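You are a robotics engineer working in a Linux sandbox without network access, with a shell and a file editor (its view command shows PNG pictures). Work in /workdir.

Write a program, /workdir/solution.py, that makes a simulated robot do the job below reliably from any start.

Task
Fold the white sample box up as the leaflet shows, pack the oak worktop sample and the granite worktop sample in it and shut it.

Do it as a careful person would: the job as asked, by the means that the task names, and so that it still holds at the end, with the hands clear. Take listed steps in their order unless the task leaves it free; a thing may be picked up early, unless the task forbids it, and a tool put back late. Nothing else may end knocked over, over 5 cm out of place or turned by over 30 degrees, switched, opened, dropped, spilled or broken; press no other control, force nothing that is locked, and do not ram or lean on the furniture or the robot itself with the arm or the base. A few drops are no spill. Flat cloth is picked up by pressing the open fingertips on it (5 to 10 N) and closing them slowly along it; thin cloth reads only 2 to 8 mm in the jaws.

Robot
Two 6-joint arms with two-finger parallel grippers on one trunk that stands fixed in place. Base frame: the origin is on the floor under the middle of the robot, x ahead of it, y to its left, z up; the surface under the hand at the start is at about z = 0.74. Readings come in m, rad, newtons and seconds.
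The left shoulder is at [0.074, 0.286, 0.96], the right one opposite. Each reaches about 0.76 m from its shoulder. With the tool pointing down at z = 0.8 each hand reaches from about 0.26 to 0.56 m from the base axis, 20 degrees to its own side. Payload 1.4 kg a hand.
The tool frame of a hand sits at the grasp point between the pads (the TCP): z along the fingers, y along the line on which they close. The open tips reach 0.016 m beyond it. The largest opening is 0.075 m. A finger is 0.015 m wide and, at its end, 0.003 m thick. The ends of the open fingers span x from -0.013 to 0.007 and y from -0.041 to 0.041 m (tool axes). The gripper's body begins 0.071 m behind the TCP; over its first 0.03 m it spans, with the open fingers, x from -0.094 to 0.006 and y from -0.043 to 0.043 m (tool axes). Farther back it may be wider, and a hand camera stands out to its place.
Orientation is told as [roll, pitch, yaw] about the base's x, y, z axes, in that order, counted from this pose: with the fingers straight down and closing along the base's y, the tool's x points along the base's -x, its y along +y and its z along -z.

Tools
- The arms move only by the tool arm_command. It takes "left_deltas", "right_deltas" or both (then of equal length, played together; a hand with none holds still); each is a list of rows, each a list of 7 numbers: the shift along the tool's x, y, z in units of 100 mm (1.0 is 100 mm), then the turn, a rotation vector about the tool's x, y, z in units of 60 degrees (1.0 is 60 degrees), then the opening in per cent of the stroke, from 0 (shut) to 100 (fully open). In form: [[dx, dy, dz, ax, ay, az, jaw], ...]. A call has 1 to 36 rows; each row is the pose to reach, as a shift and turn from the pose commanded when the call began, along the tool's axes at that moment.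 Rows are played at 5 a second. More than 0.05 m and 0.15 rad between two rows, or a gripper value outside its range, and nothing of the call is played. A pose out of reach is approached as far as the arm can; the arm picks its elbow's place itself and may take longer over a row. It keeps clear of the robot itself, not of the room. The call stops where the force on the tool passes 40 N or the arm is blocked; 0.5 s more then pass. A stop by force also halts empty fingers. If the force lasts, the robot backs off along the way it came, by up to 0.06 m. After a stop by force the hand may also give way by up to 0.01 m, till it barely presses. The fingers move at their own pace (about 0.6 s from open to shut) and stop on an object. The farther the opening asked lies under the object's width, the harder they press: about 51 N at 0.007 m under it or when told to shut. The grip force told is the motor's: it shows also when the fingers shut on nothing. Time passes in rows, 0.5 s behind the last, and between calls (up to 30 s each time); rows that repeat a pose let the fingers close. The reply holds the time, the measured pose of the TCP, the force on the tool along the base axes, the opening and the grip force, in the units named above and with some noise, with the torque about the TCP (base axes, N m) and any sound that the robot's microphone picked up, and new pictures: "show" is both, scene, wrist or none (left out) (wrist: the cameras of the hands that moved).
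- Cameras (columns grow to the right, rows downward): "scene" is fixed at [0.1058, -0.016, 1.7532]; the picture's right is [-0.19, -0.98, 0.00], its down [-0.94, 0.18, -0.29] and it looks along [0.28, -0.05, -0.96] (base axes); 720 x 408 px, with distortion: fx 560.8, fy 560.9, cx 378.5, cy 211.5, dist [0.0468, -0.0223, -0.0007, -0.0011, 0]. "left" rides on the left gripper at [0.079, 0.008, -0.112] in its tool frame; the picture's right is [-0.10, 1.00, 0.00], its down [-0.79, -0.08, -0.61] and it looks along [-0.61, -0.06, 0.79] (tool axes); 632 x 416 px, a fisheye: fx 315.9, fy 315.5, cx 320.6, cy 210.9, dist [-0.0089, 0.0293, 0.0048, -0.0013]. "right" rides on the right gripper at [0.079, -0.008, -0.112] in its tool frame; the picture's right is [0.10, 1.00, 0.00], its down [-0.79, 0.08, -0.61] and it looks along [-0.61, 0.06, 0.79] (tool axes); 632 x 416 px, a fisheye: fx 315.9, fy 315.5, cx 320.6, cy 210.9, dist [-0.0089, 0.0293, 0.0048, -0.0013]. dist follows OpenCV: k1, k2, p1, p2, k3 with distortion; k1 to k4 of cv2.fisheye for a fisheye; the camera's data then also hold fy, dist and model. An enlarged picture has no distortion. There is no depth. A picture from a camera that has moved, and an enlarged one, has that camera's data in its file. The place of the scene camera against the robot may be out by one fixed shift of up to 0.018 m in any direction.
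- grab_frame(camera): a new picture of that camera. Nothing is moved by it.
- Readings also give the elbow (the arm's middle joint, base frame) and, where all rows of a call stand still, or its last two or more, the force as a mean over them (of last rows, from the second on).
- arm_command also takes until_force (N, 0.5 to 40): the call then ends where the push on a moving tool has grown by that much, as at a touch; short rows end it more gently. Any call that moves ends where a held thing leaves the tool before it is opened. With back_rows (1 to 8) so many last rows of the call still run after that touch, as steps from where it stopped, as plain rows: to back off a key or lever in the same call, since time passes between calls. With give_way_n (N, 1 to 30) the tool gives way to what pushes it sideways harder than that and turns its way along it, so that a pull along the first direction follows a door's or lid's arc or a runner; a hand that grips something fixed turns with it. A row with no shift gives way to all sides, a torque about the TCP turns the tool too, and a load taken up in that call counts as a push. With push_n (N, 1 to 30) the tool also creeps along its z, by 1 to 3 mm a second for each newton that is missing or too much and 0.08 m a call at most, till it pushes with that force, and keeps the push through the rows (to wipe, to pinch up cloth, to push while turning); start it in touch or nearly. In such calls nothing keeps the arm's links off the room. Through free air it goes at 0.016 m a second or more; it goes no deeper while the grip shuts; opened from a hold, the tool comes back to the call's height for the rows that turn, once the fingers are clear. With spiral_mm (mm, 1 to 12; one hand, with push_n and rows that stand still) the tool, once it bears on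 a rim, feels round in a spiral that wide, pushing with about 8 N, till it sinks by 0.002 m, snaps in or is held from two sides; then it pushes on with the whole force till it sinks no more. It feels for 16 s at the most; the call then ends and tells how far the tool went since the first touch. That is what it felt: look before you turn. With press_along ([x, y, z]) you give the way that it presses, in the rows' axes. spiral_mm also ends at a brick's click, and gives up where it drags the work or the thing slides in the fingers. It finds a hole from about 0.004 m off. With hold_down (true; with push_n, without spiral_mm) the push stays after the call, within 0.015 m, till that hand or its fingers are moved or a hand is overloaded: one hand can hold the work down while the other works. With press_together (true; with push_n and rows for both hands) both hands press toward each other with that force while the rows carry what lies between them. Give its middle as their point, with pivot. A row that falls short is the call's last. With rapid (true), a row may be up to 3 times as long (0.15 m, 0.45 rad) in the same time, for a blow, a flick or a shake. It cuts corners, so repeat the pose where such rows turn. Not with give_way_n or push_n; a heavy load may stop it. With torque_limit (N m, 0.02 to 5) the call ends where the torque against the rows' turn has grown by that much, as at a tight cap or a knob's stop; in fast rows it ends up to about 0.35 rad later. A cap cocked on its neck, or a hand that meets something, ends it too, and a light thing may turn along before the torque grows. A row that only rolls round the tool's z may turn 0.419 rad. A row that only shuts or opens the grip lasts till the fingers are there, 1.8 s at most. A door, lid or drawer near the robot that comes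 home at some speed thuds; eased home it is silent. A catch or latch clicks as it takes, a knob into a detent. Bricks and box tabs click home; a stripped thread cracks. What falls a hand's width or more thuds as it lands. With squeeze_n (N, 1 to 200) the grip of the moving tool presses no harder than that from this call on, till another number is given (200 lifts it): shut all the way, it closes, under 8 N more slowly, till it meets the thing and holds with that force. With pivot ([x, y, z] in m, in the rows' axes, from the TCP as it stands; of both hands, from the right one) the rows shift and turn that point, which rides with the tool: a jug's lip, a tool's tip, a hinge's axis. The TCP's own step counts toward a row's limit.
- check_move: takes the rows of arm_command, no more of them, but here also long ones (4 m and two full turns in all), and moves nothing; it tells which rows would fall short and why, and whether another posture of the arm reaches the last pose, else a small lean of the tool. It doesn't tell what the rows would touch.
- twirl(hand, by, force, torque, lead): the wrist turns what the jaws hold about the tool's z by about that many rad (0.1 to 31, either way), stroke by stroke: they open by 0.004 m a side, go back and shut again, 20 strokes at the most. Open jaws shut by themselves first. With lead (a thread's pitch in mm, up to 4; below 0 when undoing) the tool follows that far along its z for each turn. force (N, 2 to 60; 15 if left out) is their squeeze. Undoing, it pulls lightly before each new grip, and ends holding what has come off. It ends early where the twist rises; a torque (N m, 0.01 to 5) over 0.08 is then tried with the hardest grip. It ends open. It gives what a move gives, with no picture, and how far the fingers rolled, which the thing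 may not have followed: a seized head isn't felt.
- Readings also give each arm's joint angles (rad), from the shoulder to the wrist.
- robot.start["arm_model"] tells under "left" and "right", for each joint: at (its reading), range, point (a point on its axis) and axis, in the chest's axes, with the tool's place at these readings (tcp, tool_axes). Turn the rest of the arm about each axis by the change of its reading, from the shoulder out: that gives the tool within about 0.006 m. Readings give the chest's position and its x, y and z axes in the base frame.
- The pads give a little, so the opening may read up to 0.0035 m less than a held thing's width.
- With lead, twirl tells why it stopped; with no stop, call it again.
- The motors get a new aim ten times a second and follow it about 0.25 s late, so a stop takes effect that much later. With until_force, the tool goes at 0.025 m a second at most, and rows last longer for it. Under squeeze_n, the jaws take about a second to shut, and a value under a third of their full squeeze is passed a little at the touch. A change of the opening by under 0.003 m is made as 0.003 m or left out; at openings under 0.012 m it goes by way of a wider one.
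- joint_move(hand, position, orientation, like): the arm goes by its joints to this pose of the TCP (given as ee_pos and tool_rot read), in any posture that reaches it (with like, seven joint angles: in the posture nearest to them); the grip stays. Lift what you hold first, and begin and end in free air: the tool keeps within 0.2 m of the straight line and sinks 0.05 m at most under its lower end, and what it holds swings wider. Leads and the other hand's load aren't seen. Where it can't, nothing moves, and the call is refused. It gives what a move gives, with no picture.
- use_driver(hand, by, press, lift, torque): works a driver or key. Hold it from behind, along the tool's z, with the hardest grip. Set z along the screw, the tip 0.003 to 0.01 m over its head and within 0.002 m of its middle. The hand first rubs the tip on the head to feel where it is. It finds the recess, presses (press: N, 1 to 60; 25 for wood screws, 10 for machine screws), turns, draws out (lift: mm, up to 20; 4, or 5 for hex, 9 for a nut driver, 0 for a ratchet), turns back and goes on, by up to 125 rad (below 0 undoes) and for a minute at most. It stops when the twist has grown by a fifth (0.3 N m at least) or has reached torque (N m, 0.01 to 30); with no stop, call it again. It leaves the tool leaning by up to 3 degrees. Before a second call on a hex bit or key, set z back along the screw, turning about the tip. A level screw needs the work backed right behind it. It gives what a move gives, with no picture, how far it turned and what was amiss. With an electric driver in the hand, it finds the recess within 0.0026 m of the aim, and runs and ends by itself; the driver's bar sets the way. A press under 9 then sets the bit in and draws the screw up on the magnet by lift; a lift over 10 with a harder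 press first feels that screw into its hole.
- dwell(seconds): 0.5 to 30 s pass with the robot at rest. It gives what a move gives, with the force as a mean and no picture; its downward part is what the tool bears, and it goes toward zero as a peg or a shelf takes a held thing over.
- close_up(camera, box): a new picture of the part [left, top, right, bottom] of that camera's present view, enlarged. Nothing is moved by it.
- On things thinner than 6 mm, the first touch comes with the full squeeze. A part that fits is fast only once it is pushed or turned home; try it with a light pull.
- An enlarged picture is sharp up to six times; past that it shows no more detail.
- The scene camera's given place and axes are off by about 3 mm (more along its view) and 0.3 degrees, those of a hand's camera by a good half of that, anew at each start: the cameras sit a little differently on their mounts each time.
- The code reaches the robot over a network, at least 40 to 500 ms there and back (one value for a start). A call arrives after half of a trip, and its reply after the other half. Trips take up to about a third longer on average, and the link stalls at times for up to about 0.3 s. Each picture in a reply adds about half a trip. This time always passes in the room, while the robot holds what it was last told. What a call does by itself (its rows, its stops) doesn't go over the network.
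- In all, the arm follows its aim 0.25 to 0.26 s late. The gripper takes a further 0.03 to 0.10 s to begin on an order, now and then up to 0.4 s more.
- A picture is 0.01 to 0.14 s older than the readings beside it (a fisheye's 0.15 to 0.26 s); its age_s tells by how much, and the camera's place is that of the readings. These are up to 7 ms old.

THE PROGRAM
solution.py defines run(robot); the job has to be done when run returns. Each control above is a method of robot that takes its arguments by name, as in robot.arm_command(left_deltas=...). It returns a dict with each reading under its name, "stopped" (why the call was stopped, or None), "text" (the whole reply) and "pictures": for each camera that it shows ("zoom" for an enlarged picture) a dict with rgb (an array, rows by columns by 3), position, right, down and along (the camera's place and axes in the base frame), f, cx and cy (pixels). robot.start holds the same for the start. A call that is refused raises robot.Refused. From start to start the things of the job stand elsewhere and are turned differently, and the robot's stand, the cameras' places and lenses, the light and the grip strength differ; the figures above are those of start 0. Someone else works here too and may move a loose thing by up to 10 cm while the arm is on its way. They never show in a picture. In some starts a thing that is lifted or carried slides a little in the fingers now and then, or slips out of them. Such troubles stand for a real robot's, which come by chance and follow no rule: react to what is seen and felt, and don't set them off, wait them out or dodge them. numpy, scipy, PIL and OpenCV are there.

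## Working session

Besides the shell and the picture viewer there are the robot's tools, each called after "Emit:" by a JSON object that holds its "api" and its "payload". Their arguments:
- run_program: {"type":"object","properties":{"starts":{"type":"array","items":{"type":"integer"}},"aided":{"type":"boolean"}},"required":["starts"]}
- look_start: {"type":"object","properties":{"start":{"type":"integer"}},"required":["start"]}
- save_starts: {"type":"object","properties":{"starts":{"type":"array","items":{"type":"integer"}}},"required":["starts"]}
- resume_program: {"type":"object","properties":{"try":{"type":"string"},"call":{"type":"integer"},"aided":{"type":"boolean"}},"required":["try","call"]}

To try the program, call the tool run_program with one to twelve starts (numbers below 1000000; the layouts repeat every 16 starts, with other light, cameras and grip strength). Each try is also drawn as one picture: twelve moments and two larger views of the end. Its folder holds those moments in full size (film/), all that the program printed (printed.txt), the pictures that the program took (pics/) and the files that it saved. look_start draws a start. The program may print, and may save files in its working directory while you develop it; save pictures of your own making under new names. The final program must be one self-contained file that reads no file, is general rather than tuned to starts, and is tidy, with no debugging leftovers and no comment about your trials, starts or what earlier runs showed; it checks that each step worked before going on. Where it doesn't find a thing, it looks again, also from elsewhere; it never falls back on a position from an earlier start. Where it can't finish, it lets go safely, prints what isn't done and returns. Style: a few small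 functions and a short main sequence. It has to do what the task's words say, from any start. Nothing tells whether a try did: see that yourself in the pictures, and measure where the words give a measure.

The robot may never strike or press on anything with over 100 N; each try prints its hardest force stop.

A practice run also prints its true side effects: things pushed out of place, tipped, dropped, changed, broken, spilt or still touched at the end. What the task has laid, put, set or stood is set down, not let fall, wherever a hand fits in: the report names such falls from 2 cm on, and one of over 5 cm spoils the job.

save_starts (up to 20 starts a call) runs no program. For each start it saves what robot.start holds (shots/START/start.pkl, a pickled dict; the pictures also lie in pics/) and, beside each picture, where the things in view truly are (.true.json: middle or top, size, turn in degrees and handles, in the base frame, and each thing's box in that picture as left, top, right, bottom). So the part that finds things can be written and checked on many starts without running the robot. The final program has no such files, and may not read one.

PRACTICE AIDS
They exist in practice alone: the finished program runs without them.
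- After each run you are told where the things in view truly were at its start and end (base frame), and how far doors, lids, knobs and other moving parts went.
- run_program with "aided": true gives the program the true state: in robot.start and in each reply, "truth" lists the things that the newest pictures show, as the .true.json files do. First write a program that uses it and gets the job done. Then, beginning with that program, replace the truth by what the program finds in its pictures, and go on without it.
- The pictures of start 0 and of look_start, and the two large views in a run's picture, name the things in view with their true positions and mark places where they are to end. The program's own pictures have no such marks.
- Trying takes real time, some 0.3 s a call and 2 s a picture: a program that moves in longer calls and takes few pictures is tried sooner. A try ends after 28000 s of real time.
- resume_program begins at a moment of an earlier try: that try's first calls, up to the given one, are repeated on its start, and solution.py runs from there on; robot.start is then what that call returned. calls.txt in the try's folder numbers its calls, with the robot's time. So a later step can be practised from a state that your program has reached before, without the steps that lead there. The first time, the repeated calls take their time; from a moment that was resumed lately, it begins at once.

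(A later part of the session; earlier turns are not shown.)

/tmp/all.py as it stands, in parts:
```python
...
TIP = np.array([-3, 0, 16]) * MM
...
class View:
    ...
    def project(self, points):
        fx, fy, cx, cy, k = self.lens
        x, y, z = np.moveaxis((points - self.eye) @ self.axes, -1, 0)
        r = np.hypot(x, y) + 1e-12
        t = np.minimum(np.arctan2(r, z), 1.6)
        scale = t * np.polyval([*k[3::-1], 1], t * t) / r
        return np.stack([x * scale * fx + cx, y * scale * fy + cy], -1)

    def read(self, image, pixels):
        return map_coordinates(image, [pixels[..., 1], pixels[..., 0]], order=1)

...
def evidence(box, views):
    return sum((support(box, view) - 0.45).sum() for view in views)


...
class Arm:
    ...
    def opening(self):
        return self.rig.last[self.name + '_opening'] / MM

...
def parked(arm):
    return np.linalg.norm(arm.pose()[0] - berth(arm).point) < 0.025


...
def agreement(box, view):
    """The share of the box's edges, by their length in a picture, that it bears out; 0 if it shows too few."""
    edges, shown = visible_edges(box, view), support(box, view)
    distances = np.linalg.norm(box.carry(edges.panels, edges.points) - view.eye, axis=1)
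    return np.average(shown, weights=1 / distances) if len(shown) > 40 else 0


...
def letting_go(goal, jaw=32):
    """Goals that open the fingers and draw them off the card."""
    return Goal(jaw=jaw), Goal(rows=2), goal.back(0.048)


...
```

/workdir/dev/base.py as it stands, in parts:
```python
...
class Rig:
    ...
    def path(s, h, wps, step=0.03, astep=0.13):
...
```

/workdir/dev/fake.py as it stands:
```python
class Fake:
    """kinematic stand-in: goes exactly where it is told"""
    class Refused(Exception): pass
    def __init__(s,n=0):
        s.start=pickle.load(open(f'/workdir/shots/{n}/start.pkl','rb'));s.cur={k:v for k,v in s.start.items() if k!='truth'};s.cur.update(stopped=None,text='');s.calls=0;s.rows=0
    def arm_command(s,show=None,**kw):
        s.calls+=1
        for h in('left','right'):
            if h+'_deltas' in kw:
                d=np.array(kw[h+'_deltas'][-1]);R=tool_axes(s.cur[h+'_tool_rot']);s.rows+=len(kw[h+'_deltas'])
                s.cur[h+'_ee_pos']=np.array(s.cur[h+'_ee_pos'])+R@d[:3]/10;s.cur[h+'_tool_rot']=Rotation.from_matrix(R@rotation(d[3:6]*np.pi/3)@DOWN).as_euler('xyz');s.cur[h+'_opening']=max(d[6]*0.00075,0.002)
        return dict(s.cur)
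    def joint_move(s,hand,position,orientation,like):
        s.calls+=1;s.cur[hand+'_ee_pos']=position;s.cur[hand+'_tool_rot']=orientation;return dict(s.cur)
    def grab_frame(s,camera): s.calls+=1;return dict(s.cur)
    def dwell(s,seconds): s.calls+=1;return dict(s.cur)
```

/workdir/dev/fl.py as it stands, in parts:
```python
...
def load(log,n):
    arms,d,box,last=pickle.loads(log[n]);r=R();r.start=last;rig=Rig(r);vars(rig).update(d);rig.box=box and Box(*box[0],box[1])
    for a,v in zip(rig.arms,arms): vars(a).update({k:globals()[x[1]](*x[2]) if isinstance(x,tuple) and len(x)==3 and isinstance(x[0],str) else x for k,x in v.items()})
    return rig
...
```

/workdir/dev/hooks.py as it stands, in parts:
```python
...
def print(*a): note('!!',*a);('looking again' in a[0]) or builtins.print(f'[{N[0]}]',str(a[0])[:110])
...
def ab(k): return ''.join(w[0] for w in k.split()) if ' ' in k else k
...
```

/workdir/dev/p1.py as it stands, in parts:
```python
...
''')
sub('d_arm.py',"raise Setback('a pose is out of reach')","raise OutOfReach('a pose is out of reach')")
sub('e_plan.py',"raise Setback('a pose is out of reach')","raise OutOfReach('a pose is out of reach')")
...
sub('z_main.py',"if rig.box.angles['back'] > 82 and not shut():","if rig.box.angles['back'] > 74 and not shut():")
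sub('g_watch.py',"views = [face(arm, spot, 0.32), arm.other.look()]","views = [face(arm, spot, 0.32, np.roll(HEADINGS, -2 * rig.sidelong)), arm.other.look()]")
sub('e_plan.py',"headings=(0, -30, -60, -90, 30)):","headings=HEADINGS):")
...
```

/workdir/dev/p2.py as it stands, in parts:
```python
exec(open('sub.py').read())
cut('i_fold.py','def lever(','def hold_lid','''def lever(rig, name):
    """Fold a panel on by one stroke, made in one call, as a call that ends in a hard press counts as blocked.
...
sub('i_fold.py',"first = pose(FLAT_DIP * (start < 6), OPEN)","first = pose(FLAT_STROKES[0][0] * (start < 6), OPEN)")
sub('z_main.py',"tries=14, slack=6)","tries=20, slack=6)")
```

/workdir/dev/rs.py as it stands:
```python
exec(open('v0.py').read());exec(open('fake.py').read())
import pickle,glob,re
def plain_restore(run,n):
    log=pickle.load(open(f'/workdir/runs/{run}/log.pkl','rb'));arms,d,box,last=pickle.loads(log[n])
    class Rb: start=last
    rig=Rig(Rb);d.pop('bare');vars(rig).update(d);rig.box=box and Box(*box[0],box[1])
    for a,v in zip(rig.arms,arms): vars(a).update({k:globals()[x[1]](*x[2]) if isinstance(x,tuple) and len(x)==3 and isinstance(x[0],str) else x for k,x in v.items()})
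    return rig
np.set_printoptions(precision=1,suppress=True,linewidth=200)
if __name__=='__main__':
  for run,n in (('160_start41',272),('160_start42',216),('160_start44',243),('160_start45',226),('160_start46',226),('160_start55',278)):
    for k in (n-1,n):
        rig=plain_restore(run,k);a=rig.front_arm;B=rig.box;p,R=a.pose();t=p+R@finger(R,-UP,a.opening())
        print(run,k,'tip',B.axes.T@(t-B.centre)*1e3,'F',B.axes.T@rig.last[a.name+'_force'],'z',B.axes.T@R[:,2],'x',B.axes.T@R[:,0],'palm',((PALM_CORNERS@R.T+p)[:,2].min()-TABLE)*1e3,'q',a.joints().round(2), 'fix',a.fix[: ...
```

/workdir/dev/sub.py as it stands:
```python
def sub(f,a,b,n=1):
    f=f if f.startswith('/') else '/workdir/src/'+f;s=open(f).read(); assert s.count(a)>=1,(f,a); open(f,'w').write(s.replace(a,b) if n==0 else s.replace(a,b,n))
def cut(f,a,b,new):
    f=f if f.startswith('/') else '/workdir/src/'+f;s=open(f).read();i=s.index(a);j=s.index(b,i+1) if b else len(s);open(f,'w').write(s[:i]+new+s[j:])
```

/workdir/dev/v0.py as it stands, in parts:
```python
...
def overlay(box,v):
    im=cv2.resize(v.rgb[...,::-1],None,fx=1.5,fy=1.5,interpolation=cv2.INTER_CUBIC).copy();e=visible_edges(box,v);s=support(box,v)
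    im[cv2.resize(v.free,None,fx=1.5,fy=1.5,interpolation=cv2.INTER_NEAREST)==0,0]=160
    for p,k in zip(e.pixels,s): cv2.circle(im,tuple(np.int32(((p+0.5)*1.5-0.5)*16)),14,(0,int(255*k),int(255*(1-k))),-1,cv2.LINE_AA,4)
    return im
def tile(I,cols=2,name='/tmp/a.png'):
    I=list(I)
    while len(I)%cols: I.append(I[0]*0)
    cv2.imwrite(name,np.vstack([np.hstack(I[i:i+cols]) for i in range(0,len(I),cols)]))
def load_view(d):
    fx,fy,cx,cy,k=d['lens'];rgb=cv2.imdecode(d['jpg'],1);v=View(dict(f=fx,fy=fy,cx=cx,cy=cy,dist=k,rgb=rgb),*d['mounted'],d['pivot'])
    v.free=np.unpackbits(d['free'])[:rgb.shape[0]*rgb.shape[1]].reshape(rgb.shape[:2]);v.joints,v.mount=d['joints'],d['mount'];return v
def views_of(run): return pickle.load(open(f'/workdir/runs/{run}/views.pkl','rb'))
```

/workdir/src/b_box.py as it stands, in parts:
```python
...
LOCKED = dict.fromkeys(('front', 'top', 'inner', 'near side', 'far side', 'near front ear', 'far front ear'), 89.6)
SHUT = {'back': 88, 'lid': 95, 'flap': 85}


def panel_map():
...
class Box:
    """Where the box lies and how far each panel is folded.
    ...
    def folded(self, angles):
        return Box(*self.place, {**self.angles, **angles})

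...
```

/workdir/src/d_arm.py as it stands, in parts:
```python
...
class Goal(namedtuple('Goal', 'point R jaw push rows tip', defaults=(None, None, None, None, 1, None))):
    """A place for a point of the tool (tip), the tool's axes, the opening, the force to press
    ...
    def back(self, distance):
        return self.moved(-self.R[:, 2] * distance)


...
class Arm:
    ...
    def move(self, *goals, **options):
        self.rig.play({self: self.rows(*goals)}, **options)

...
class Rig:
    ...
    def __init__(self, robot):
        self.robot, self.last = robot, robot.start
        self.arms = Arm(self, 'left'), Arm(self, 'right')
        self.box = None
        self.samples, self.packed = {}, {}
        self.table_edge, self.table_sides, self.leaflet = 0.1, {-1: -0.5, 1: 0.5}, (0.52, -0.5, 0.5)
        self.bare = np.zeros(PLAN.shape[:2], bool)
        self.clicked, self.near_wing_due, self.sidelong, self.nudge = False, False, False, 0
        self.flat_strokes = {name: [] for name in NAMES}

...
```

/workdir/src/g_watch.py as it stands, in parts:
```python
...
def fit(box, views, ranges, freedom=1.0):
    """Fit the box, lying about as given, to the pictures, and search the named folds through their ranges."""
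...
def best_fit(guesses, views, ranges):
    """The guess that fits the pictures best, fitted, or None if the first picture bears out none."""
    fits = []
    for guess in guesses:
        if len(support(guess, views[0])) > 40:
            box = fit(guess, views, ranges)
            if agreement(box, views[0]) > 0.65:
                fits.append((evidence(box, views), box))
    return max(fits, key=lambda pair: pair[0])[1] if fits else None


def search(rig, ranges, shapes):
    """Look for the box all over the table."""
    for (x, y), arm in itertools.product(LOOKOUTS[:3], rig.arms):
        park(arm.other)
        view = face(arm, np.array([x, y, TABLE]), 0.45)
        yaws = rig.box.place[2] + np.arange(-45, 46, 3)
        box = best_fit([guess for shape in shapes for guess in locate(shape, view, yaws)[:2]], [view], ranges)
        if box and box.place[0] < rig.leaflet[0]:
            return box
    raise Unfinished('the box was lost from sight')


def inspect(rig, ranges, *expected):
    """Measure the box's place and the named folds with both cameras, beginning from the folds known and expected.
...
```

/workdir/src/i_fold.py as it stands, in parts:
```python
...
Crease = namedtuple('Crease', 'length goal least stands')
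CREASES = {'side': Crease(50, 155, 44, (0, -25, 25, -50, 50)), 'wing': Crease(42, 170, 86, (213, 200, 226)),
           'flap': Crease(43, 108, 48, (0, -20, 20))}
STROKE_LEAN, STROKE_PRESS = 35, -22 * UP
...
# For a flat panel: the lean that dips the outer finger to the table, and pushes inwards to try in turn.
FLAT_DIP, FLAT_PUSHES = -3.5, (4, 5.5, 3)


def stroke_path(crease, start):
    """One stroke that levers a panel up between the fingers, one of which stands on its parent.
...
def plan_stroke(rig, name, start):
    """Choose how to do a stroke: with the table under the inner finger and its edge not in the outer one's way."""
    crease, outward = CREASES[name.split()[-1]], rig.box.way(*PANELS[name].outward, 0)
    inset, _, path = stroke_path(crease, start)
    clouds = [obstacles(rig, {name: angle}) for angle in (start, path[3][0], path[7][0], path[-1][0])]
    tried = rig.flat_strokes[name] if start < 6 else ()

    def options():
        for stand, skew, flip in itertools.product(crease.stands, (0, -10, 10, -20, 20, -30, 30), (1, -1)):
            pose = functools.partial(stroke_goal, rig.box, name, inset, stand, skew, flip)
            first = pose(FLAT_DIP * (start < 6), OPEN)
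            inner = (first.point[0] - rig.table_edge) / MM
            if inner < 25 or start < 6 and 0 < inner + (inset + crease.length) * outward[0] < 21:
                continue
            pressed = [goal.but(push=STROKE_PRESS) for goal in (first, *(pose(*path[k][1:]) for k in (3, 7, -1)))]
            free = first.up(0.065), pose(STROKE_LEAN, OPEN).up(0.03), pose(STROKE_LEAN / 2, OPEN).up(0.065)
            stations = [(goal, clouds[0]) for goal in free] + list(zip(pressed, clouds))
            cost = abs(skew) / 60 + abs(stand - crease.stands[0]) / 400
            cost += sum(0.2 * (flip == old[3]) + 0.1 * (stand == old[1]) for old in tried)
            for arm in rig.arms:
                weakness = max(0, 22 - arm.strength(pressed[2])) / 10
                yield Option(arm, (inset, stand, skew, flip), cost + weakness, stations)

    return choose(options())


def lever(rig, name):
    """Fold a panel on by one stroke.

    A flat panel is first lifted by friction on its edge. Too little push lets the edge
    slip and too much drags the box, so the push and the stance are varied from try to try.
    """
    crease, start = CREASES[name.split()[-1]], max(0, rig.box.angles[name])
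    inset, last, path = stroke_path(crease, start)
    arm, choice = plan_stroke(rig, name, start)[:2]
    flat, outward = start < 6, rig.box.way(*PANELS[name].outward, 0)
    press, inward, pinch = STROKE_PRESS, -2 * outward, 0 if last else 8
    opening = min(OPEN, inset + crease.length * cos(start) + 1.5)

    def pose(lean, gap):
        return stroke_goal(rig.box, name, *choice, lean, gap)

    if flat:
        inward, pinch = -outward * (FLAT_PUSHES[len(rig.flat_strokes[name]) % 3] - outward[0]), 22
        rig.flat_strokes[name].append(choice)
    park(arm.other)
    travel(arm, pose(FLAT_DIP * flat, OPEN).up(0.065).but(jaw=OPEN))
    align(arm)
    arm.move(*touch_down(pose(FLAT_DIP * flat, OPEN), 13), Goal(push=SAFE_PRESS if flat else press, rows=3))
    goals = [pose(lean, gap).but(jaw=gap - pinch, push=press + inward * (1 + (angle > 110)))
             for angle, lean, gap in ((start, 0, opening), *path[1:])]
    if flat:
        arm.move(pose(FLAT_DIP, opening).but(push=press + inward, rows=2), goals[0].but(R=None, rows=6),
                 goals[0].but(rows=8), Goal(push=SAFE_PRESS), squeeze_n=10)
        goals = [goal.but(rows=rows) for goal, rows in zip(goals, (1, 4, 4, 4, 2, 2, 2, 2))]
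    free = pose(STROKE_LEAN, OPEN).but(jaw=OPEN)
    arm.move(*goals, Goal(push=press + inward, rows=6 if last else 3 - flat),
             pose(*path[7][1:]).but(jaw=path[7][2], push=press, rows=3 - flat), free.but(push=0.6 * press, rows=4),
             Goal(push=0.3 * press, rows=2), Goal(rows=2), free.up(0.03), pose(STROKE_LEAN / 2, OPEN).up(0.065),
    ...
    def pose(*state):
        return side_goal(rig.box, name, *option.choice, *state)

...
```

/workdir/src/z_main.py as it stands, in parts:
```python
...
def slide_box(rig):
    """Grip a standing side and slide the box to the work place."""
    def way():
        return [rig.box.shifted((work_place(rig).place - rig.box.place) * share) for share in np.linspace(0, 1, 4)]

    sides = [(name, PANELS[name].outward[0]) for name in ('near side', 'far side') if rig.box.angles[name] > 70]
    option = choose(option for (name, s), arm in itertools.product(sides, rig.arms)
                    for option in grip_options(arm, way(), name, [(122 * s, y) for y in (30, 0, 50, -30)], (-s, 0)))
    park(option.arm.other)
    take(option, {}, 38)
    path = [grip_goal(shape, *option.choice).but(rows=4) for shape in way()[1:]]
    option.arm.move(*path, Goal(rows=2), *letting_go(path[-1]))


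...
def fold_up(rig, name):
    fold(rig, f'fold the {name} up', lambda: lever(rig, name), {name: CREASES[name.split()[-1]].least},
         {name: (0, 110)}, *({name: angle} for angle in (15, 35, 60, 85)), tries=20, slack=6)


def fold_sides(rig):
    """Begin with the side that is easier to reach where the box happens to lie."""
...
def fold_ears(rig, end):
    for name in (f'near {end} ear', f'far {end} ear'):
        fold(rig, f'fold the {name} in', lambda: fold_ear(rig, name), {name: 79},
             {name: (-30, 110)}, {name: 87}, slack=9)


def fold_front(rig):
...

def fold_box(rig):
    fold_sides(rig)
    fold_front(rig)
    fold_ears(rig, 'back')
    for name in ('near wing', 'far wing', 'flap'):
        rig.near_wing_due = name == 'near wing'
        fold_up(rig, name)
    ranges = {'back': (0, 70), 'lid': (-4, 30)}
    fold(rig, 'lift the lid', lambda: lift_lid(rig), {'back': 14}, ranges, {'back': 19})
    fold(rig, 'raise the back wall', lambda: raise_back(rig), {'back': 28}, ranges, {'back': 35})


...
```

```bash
cd /workdir/runs; grep -A4 "see fw=..../88\|see fw=../88" 164_start64/dbg.txt | cut -c1-150; tail -6 164_start78/dbg.txt | head -2 | cut -c1-150; grep "see ns" 164_start74/dbg.txt | head -12 | cut -c1-110; cat ../dev/v0.py | cut -c1-220; cd ..; python3 - <<'EOF'
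import glob,re
n=0;bad=[]
for f in sorted(glob.glob('runs/16[04]_start*/dbg.txt')+glob.glob('runs/143_start*/dbg.txt')):
    for l in open(f):
        if ' see ' in l:
            n+=1
            for k,a,t in re.findall(r'(\w+)=(-?\d+)/(-?\d+)\*',l):
                if abs(int(a)-int(t))>9 and k in('back','lid','nw','fw','flap','ns','fs','nbe','fbe'): bad.append((f[5:16].replace('_start',':'),l.split(']')[0][1:],k,a,t,l.split()[-2:]))
print(n,len(bad))
for b in bad:
    if not(b[2]=='flap' and int(b[4])>80): print(*b)
EOF
```

```text
[404] see fw=89/88 moved [-1.4 -2.6  1.2] err [-18.6   1.6] 0.2 0.90 0.97
[413] see flap=16/23* fw=82/76* moved [-2.6  2.4 -0.2] err [-22.   -0.2] 0.0 0.91 0.96
[420] see flap=32/37* moved [-1.8  1.5 -0.1] err [-21.7   0. ] -0.9 0.91 0.96
[427] see flap=55/57 moved [-1.9  1.8 -0.1] err [-21.7   1.2] -0.8 0.92 0.97
[433] swing
[432] see back=35/34 lid=-1/-0 moved [  2.6 -25.8   8.6] err [-1.2 -0.4] 0.4 0.96
[439] see back=24/34* lid=-6/-0* moved [-3.9 27.4 -8.9] err [-3.   2.5] 1.5 0.72 0.90
[61] see ns=6/7 moved [-0.4 -0.9 -0.2] err [ 5.6 -1.6] -0.5 1.00 0.99
[68] see ns=7/7 moved [2.2 2.3 0.1] err [ 5.6 -0.9] -0.5 1.00 0.99
[75] see ns=6/7 moved [ 2.2  1.5 -0.1] err [ 5.7 -1. ] -0.6 1.00 0.99
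[82] see ns=6/7 moved [ 3.7  1.9 -0. ] err [ 5.3 -1.6] -0.6 1.00 0.99
[89] see ns=6/7 moved [ 2.8  1.6 -0.1] err [ 6.  -1.8] -0.7 1.00 0.99
[96] see ns=6/7 moved [ 3.   2.1 -0.2] err [ 6.7 -1.4] -0.9 1.00 0.99
[103] see ns=6/7 moved [3.8 1.2 0. ] err [ 6.1 -1.4] -0.9 0.99 0.99
[110] see ns=7/9 moved [ 2.5  1.5 -0.1] err [ 6.5 -1.3] -1.0 0.99 0.99
[117] see ns=6/7 moved [ 1.1  1.  -0.1] err [ 6.3 -1.7] -0.1 0.99 0.99
[124] see ns=6/7 moved [ 1.9  1.  -0. ] err [ 6.9 -1.3] -0.1 0.98 0.98
[133] see ns=20/22 moved [ 2.4 -0.1 -0.2] err [ 5.9 -1.7] -1.0 0.94 0.99
[140] see ns=34/36 moved [2.5 1.3 0.3] err [ 7.6 -1.9] -0.7 0.97 0.99
import pickle,numpy as np,sys,time,glob
for f in sorted(glob.glob('/workdir/src/[a-z]_*.py')): exec(compile(open(f).read(),f,'exec'))
np.set_printoptions(precision=1, suppress=True, linewidth=200)
OLD=dict(ls='near side',rs='far side',lfe='near front ear',rfe='far front ear',lbe='near back ear',rbe='far back ear',lw='near wing',rw='far wing')
def overlay(box,v):
    im=cv2.resize(v.rgb[...,::-1],None,fx=1.5,fy=1.5,interpolation=cv2.INTER_CUBIC).copy();e=visible_edges(box,v);s=support(box,v)
    im[cv2.resize(v.free,None,fx=1.5,fy=1.5,interpolation=cv2.INTER_NEAREST)==0,0]=160
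    for p,k in zip(e.pixels,s): cv2.circle(im,tuple(np.int32(((p+0.5)*1.5-0.5)*16)),14,(0,int(255*k),int(255*(1-k))),-1,cv2.LINE_AA,4)
    return im
def tile(I,cols=2,name='/tmp/a.png'):
    I=list(I)
    while len(I)%cols: I.append(I[0]*0)
    cv2.imwrite(name,np.vstack([np.hstack(I[i:i+cols]) for i in range(0,len(I),cols)]))
def load_view(d):
    fx,fy,cx,cy,k=d['lens'];rgb=cv2.imdecode(d['jpg'],1);v=View(dict(f=fx,fy=fy,cx=cx,cy=cy,dist=k,rgb=rgb),*d['mounted'],d['pivot'])
    v.free=np.unpackbits(d['free'])[:rgb.shape[0]*rgb.shape[1]].reshape(rgb.shape[:2]);v.joints,v.mount=d['joints'],d['mount'];return v
def views_of(run): return pickle.load(open(f'/workdir/runs/{run}/views.pkl','rb'))
1518 53
143:23 553 back 98 88 ['0.60', '0.54']
143:37 326 nw 67 55 ['0.86', '0.92']
143:9/ 118 fs 36 56 ['0.99', '0.86']
143:9/ 125 fs 28 58 ['0.98', '0.86']
143:9/ 132 fs 31 58 ['0.99', '0.88']
143:9/ 139 fs 31 58 ['0.99', '0.88']
143:9/ 146 fs 35 58 ['0.98', '0.88']
143:9/ 153 fs 28 59 ['0.98', '0.87']
160:41 265 fs 75 88 ['0.88', '0.82']
160:54 115 fbe -12 0 ['0.3', '0.99']
160:55 560 back 98 88 ['0.45', '0.53']
164:64 535 fw 71 41 ['0.50', '0.46']
164:64 542 fw 70 41 ['0.89', '0.52']
164:64 564 fw 69 -17 ['0.75', '0.86']
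164:78 439 back 24 34 ['0.72', '0.90']
```

```bash
cd /workdir/dev; cat > /tmp/t11.py <<'EOF'
__name__='x';exec(open('rs.py').read())
import os
for r in sorted(glob.glob('/workdir/runs/16[04]_start*')):
    run=os.path.basename(r);log=pickle.load(open(r+'/log.pkl','rb'));d=pickle.loads(log[-1])[1]
    print(run[2:].replace('_start',':'),[c[1:] for c in d['flat_strokes']['flap']],end='; ')
print()
for n in range(405,414):
    rig=plain_restore('164_start64',n);B=rig.box
    for a in rig.arms:
        if not parked(a): p,R=a.pose(TIP);print(n,a.name,B.axes.T@(p-B.centre)*1e3,'z',B.axes.T@R[:,2],'x',B.axes.T@R[:,0],round(a.opening()))
EOF
python3 /tmp/t11.py; sed -n '404,414p' ../runs/164_start64/calls.txt | tr '\n' ';'
```

```text
0:41 [(0, 0, -1)]; 0:42 [(0, 0, -1)]; 0:43 [(0, 0, -1)]; 0:44 [(0, 0, 1)]; 0:45 [(0, 0, -1)]; 0:46 [(0, 0, -1)]; 0:47 [(0, 0, -1)]; 0:49 [(0, 0, -1)]; 0:50 [(0, 0, -1)]; 0:51 [(0, 0, -1)]; 0:54 [(0, 0, -1)]; 0:55 [(0, 0, -1)]; 4:64 [(20, 0, -1)]; 4:65 [(0, 0, -1)]; 4:66 [(0, 0, -1)]; 4:68 [(0, 0, -1)]; 4:69 [(0, 0, -1)]; 4:70 [(0, 0, -1)]; 4:72 [(0, 0, -1)]; 4:74 [(0, 0, -1)]; 4:76 [(0, 0, 1)]; 4:77 [(0, 0, -1)]; 4:78 [(0, 0, -1)]; 4:79 [(0, 0, -1)]; 
405 left [ 18.  284.5  65.1] z [-0. -0. -1.] x [-1. -0.  0.] 74
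406 left [ 17.8 286.3  65.3] z [-0. -0. -1.] x [-1. -0.  0.] 74
407 left [ 14.5 288.5   0.7] z [-0. -0. -1.] x [-1. -0.  0.] 74
408 left [ 13.6 284.4   1.8] z [-0.  0. -1.] x [-1. -0.  0.] 62
409 left [ 16.1 279.8  59.1] z [-0.   0.5 -0.9] x [-1.  0.  0.] 75
410 left [ 16.  284.3  76.8] z [-0.   0.3 -0.9] x [-1.  0.  0.] 75
411 left [-44.8 186.4 177.9] z [-0.  0. -1.] x [-1.   0.1  0. ] 75
412 left [-44.8 186.4 177.9] z [-0.  0. -1.] x [-1.   0.1  0. ] 75
413 left [-43.  183.7 177.9] z [-0.  0. -1.] x [-1.   0.1  0. ] 75
404 1416.8 s grab_frame;405 1423.5 s arm_command;406 1423.8 s grab_frame;407 1427.8 s arm_command;408 1447.7 s arm_command;409 1455.8 s arm_command;410 1457.2 s arm_command;411 1459.1 s arm_command;412 1459.5 s grab_frame;413 1460.0 s grab_frame;414 1466.7 s arm_command;
```

```bash
cd /workdir/dev; cat > /tmp/e6.py <<'EOF'
exec(open('sub.py').read())
sub('i_fold.py',"'flap': Crease(43, 108, 48, (0, -20, 20))}","'flap': Crease(43, 108, 48, (0, -7, 7))}")
sub('i_fold.py',"tried = rig.flat_strokes[name] if start < 6 else ()","tried = rig.low_strokes[name] if start < LOW else ()")
sub('i_fold.py',"""FLAT_DIP, FLAT_PUSHES = -3.5, (4, 5.5, 3)
""","""FLAT_DIP, FLAT_PUSHES = -3.5, (4, 5.5, 3)
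LOW = 12                    # below this angle a finger may not get under a panel
""")
cut('i_fold.py',"    A flat panel is first lifted","    flat, outward = start < 6",'''    A flat panel is first lifted by friction on its edge, and so is a low one at every other try. Too little
    push lets the edge slip and too much drags the box, so the push and the stance are varied from try to try.
    """
    crease, angle, tried = CREASES[name.split()[-1]], rig.box.angles[name], rig.low_strokes[name]
    start = 0 if angle < (6 if len(tried) % 2 else LOW) else angle
    inset, last, path = stroke_path(crease, start)
    arm, choice = plan_stroke(rig, name, start)[:2]
''')
sub('i_fold.py',"""        inward, pinch = -outward * (FLAT_PUSHES[len(rig.flat_strokes[name]) % 3] - outward[0]), 22
        rig.flat_strokes[name].append(choice)
""","""        inward, pinch = -outward * (FLAT_PUSHES[len(tried) % 3] - outward[0]), 22
    if start < LOW:
        tried.append(choice)
""")
sub('i_fold.py',"""push=press + inward * (1 + (angle > 110)))
             for angle, lean, gap in""","""push=press + inward * (1 + (bent > 110)))
             for bent, lean, gap in""")
sub('d_arm.py',"self.flat_strokes =","self.low_strokes =")
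sub('z_main.py',"""    option.arm.move(*path, Goal(rows=2), *letting_go(path[-1]))
""","""    option.arm.move(*path, Goal(rows=2))
    if option.arm.opening() > 1:
        rig.box = way()[-1]
    option.arm.move(*letting_go(path[-1]))
""")
sub('z_main.py',"""def fold_box(rig):
    fold_sides(rig)
    fold_front(rig)
    fold_ears(rig, 'back')
    for name in ('near wing', 'far wing', 'flap'):
        rig.near_wing_due = name == 'near wing'
        fold_up(rig, name)
""","""def fold_lid_edges(rig):
    \"\"\"Fold the wings and the flap, then once more any wing that the work beside it has bent back.\"\"\"
    def fold_edge(name):
        rig.near_wing_due = name == 'near wing'
        fold_up(rig, name)
        rig.near_wing_due = False

    for name in (*WINGS, 'flap'):
        fold_edge(name)
    inspect(rig, dict.fromkeys(WINGS, (40, 100)))
    for name in WINGS:
        if rig.box.angles[name] < 84:
            fold_edge(name)


def fold_box(rig):
    fold_sides(rig)
    fold_front(rig)
    fold_ears(rig, 'back')
    fold_lid_edges(rig)
""")
sub('b_box.py',"""SHUT = {'back': 88, 'lid': 95, 'flap': 85}
""","""SHUT = {'back': 88, 'lid': 95, 'flap': 85}
WINGS = 'near wing', 'far wing'
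""")
sub('g_watch.py',"""            box = fit(guess, views, ranges)
            if agreement(box, views[0]) > 0.65:
                fits.append((evidence(box, views), box))
""","""            for _ in range(3):
                box = fit(guess, views, ranges)
                if agreement(box, views[0]) > 0.65:
                    fits.append((evidence(box, views), box))
                if (abs(box.place - guess.place) < (0.01, 0.01, 3)).all():
                    break
                guess = Box(*box.place, guess.angles)
""")
sub('g_watch.py','''    """The guess that fits the pictures best, fitted, or None if the first picture bears out none."""''',
'''    """The guess that fits the pictures best, fitted, or None if the first picture bears out none.

    A guess that lay far off is tried again from the place found, as its folds may have gone astray on the way.
    """''')
EOF
python3 /tmp/e6.py; cat > /tmp/t12.py <<'EOF'
exec(open('v0.py').read())
exec(open('hooks.py').read().split('def ab(')[0].split("TN=")[1].join(['TN=','']))
def pair(run,n):
    V=views_of(run);k=[i for i,d in enumerate(V) if d['n']==n][0];return V[k-1],V[k]
def show(b,vs,names): return None if b is None else ({k:round(b.angles[k]) for k in names},(b.place*[1e3,1e3,1]).round(),[round(agreement(b,v),2) for v in vs])
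a,b=pair('164_start78',439);vs=[load_view(a),load_view(b)];G=[Box(*p,an) for p,an in a['guesses']]
print(show(best_fit(G,vs,{}),vs,['back','lid']))
a,b=pair('164_start64',427);vs=[load_view(a),load_view(b)];G=[Box(*p,an) for p,an in a['guesses']][:1]
print(show(best_fit([G[0].folded({'flap':55})],vs,dict.fromkeys(WINGS,(40,100))),vs,WINGS))
import os
for r in sorted(glob.glob('/workdir/runs/16[04]_start*')):
    run=os.path.basename(r);V=views_of(run);k=[i for i,d in enumerate(V) if 'ranges' in d][-1];a,b=V[k],V[k+1];vs=[load_view(a),load_view(b)]
    g=Box(*a['guesses'][0][0],a['guesses'][0][1]).folded(SHUT);box=best_fit([g],vs,dict.fromkeys(WINGS,(-24,92)))
    if box: print(run[2:],[round(box.angles[w]) for w in WINGS],round(evidence(box,vs)-evidence(box.folded(dict.fromkeys(WINGS,90)),vs)),end='; ')
    else: print(run[2:],None,end='; ')
EOF
python3 /tmp/t12.py
```

```text
({'back': 35, 'lid': -1}, array([399., -32.,   3.]), [np.float64(0.93), np.float64(0.93)])
({'near wing': 89, 'far wing': 71}, array([323., -36.,   6.]), [np.float64(0.92), np.float64(0.97)])
0_start41 [82, 37] 13; 0_start42 [83, 39] 7; 0_start43 [82, 46] -7; 0_start44 [82, 52] 7; 0_start45 [83, 51] 2; 0_start46 [82, 43] -8; 0_start47 [82, 41] 6; 0_start49 [74, 39] 7; 0_start50 [83, 41] -9; 0_start51 [83, 40] 6; 0_start54 [81, 41] -8; 0_start55 [82, 44] 13; 4_start64 [80, -20] 41; 4_start65 [-9, 40] 4; 4_start66 [82, 35] -15; 4_start68 [82, 49] 12; 4_start69 [86, 40] 2; 4_start70 [83, 39] 8; 4_start72 [82, 39] 8; 4_start74 [84, 41] 1; 4_start76 [82, 46] 2; 4_start77 [82, 46] 8; Traceback (most recent call last):
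  File "/tmp/t12.py", line 12, in <module>
    run=os.path.basename(r);V=views_of(run);k=[i for i,d in enumerate(V) if 'ranges' in d][-1];a,b=V[k],V[k+1];vs=[load_view(a),load_view(b)]
                                                                                                        ~^^^^^
IndexError: list index out of range
```

```bash
cd /workdir/dev; cat > /tmp/e7.py <<'EOF'
exec(open('sub.py').read())
sub('g_watch.py',"""def search(rig, ranges, shapes):""",'''def wing_shows(box, view):
    """Whether a picture of the shut box shows a wing that has been caught on a side and sticks out."""
    box = fit(box.folded(dict.fromkeys(WINGS, 90)), [view], {})
    gain = max(evidence(box.folded({wing: angle}), [view]) for wing in WINGS for angle in range(-24, 21, 2))
    return gain - evidence(box, [view])


def search(rig, ranges, shapes):''')
EOF
python3 /tmp/e7.py; cat > /tmp/t13.py <<'EOF'
exec(open('v0.py').read())
import os
for r in sorted(glob.glob('/workdir/runs/16[04]_start*')+glob.glob('/workdir/runs/143_start*')):
    run=os.path.basename(r)
    if '!! done' not in open(r+'/dbg.txt').read(): continue
    V=views_of(run);k=[i for i,d in enumerate(V) if 'ranges' in d][-1];v=load_view(V[k]);d=pickle.loads(pickle.load(open(r+'/log.pkl','rb'))[-1])[2]
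    print(run[1:].replace('_start',':'),round(wing_shows(Box(*d[0],d[1]),v)),end='; ')
EOF
python3 /tmp/t13.py
```

```text
43:16 0; 43:23 2; 43:24 -1; 43:26 -6; 43:28 -8; 43:30 6; 43:31 2; 43:36 -1; 43:37 -9; 43:9 -3; 60:41 8; 60:42 2; 60:43 1; 60:44 2; 60:45 -6; 60:46 -12; 60:47 -4; 60:49 3; 60:50 5; 60:51 -16; 60:54 -12; 60:55 -1; 64:64 4; 64:65 -10; 64:66 9; 64:68 -4; 64:69 3; 64:70 -14; 64:72 -1; 64:74 3; 64:76 1; 64:77 2; 64:79 -18; 
```

```bash
cd /workdir/dev; cat > /tmp/t14.py <<'EOF'
exec(open('v0.py').read())
r='/workdir/runs/164_start64';V=views_of('164_start64');k=[i for i,d in enumerate(V) if 'ranges' in d][-1];vs=[load_view(V[k]),load_view(V[k+1])];d=pickle.loads(pickle.load(open(r+'/log.pkl','rb'))[-1])[2]
b=fit(Box(*d[0],d[1]).folded({**SHUT,'far wing':90,'near wing':90}),vs,{})
print([[round(evidence(b.folded({'far wing':a}),[v])) for a in (90,-24,-20,-16,-12,0)] for v in vs])
I=[overlay(b,v) for v in vs];c=[np.int32(v.project(b.centre)*1.5) for v in vs]
tile([cv2.copyMakeBorder(im,200,200,200,200,0)[p[1]:p[1]+400,p[0]:p[0]+400] for im,p in zip(I,c)])
EOF
python3 /tmp/t14.py
```

```text
[[80, 78, 76, 74, 72, 64], [58, 82, 80, 77, 74, 67]]
```

View /tmp/a.png

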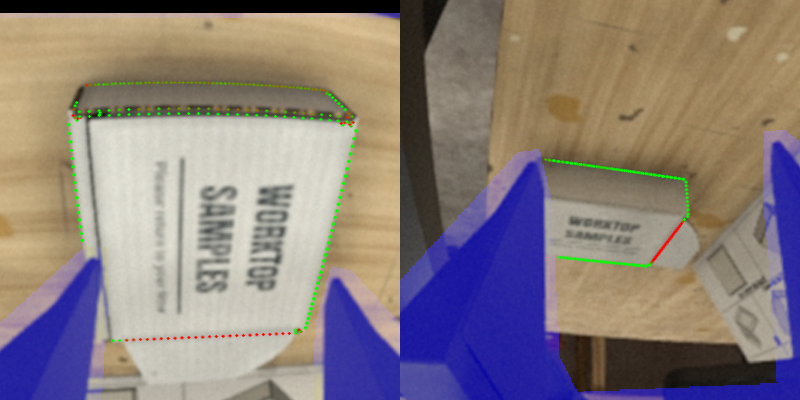

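```bash
cd /workdir; ls src dev; wc -l src/*; grep -n "wing_shows" -r src; cat src/g_watch.py
```

```text
dev:
an1.py
an2.py
an3.py
an4.py
an5.py
base.py
blk.py
blk2.py
c1.py
c2.py
c3.py
cal
cal2.pkl
crop.py
d.sh
d1.py
dbg.txt
dry.sh
e1.py
e2.py
e3.py
e4.py
e5.py
e6.py
e7.py
e8.py
e9.py
f1.py
f2.py
f3.py
f4.py
f5.py
fake.py
fitcam.py
fl.py
fl2.py
fl3.py
g1.py
g2.py
geo.py
good_160.py
h1.py
h2.py
h3.py
hooks.py
kin.py
lg.py
lib.py
lib2.py
lib3.py
lib4.py
mk.sh
mont.py
off.py
p1.py
p2.py
q1.py
q2.py
rs.py
s.sh
sh1.py
sub.py
t.py
t1.py
t10.py
t11.py
t12.py
t2.py
t3.py
t4.py
t5.py
t6.py
t7.py
t8.py
t9.py
top.py
v0.py
v1.py
v2.py
w.sh

src:
a_base.py
b_box.py
c_see.py
d_arm.py
e_plan.py
f_find.py
g_watch.py
h_touch.py
i_fold.py
j_lid.py
k_samples.py
z_main.py
  155 src/a_base.py
  143 src/b_box.py
  276 src/c_see.py
  236 src/d_arm.py
  159 src/e_plan.py
  106 src/f_find.py
   87 src/g_watch.py
   98 src/h_touch.py
  326 src/i_fold.py
  136 src/j_lid.py
  206 src/k_samples.py
  221 src/z_main.py
 2149 total
src/g_watch.py:54:def wing_shows(box, view):
# ---------------------------------------------------------- watching the box

def fit(box, views, ranges, freedom=1.0):
    """Fit the box, lying about as given, to the pictures, and search the named folds through their ranges."""
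    fullest = max(views, key=lambda view: len(support(box, view)))
    for view in views:
        view.correct(np.zeros(6))
    box = box.shifted(slide(box, fullest))
    if ranges:
        box = unfold(refine(box, views, freedom=freedom, reaches=(5, 3))[0], views, ranges)
    held = LOCKED if box.angles['inner'] > 80 else ()
    loose = [(name, 6 if name in ranges else 3) for name in NAMES[1:]
             if name in ranges or name not in held and max(box.angles[name], box.angles[PANELS[name].parent]) > 3]
    return refine(box, views, loose, freedom)[0]


def align(arm, steady=False):
    """Take up from a look how the hand truly stands to the box.

    Steady keeps the box's reckoned place, by which the other hand is working. A poor
    match is a setback; less is asked of the next one, as the box is inspected in between.
    """
    rig, view = arm.rig, arm.look()
    if len(support(rig.box, view)) <= 40:
        return
    seen = fit(rig.box, [view], {}, 0.2)
    arm.in_doubt = agreement(seen, view) < (0.35 if arm.in_doubt else 0.55)
    if arm.in_doubt or steady and np.linalg.norm(seen.centre - rig.box.centre) > 0.012:
        raise Setback('the box is not as it was')
    rig.box = rig.box if steady else seen
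    back = about(UP, rig.box.place[2] - seen.place[2])
    p = back @ (view.pivot + view.error[:3] - seen.centre) + rig.box.centre
    arm.fix = np.r_[p - view.pivot, rotation_vector(back @ rotation(view.error[3:]))]


def best_fit(guesses, views, ranges):
    """The guess that fits the pictures best, fitted, or None if the first picture bears out none.

    A guess that lay far off is tried again from the place found, as its folds may have gone astray on the way.
    """
    fits = []
    for guess in guesses:
        if len(support(guess, views[0])) > 40:
            for _ in range(3):
                box = fit(guess, views, ranges)
                if agreement(box, views[0]) > 0.65:
                    fits.append((evidence(box, views), box))
                if (abs(box.place - guess.place) < (0.01, 0.01, 3)).all():
                    break
                guess = Box(*box.place, guess.angles)
    return max(fits, key=lambda pair: pair[0])[1] if fits else None


def wing_shows(box, view):
    """Whether a picture of the shut box shows a wing that has been caught on a side and sticks out."""
    box = fit(box.folded(dict.fromkeys(WINGS, 90)), [view], {})
    gain = max(evidence(box.folded({wing: angle}), [view]) for wing in WINGS for angle in range(-24, 21, 2))
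    return gain - evidence(box, [view])


def search(rig, ranges, shapes):
    """Look for the box all over the table."""
    for (x, y), arm in itertools.product(LOOKOUTS[:3], rig.arms):
        park(arm.other)
        view = face(arm, np.array([x, y, TABLE]), 0.45)
        yaws = rig.box.place[2] + np.arange(-45, 46, 3)
        box = best_fit([guess for shape in shapes for guess in locate(shape, view, yaws)[:2]], [view], ranges)
        if box and box.place[0] < rig.leaflet[0]:
            return box
    raise Unfinished('the box was lost from sight')


def inspect(rig, ranges, *expected):
    """Measure the box's place and the named folds with both cameras, beginning from the folds known and expected.

    Returns the nearer picture.
    """
    shapes = [rig.box.folded(angles) for angles in ({}, *expected)]
    chosen = np.isin(SURFACE_PANEL, [NAMES.index(name) for name in ranges or ['floor']])
    spot = (2 * shapes[-1].surface()[chosen].mean(0) + rig.box.centre) / 3
    arm = min(rig.arms, key=lambda arm: parked(arm) - 0.1 * arm.side * np.sign(spot[1]))
    park(arm.other)
    views = [face(arm, spot, 0.32, np.roll(HEADINGS, -2 * rig.sidelong)), arm.other.look()]
    rig.box = best_fit(shapes, views, ranges) or search(rig, ranges, shapes)
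    return views[0]
```

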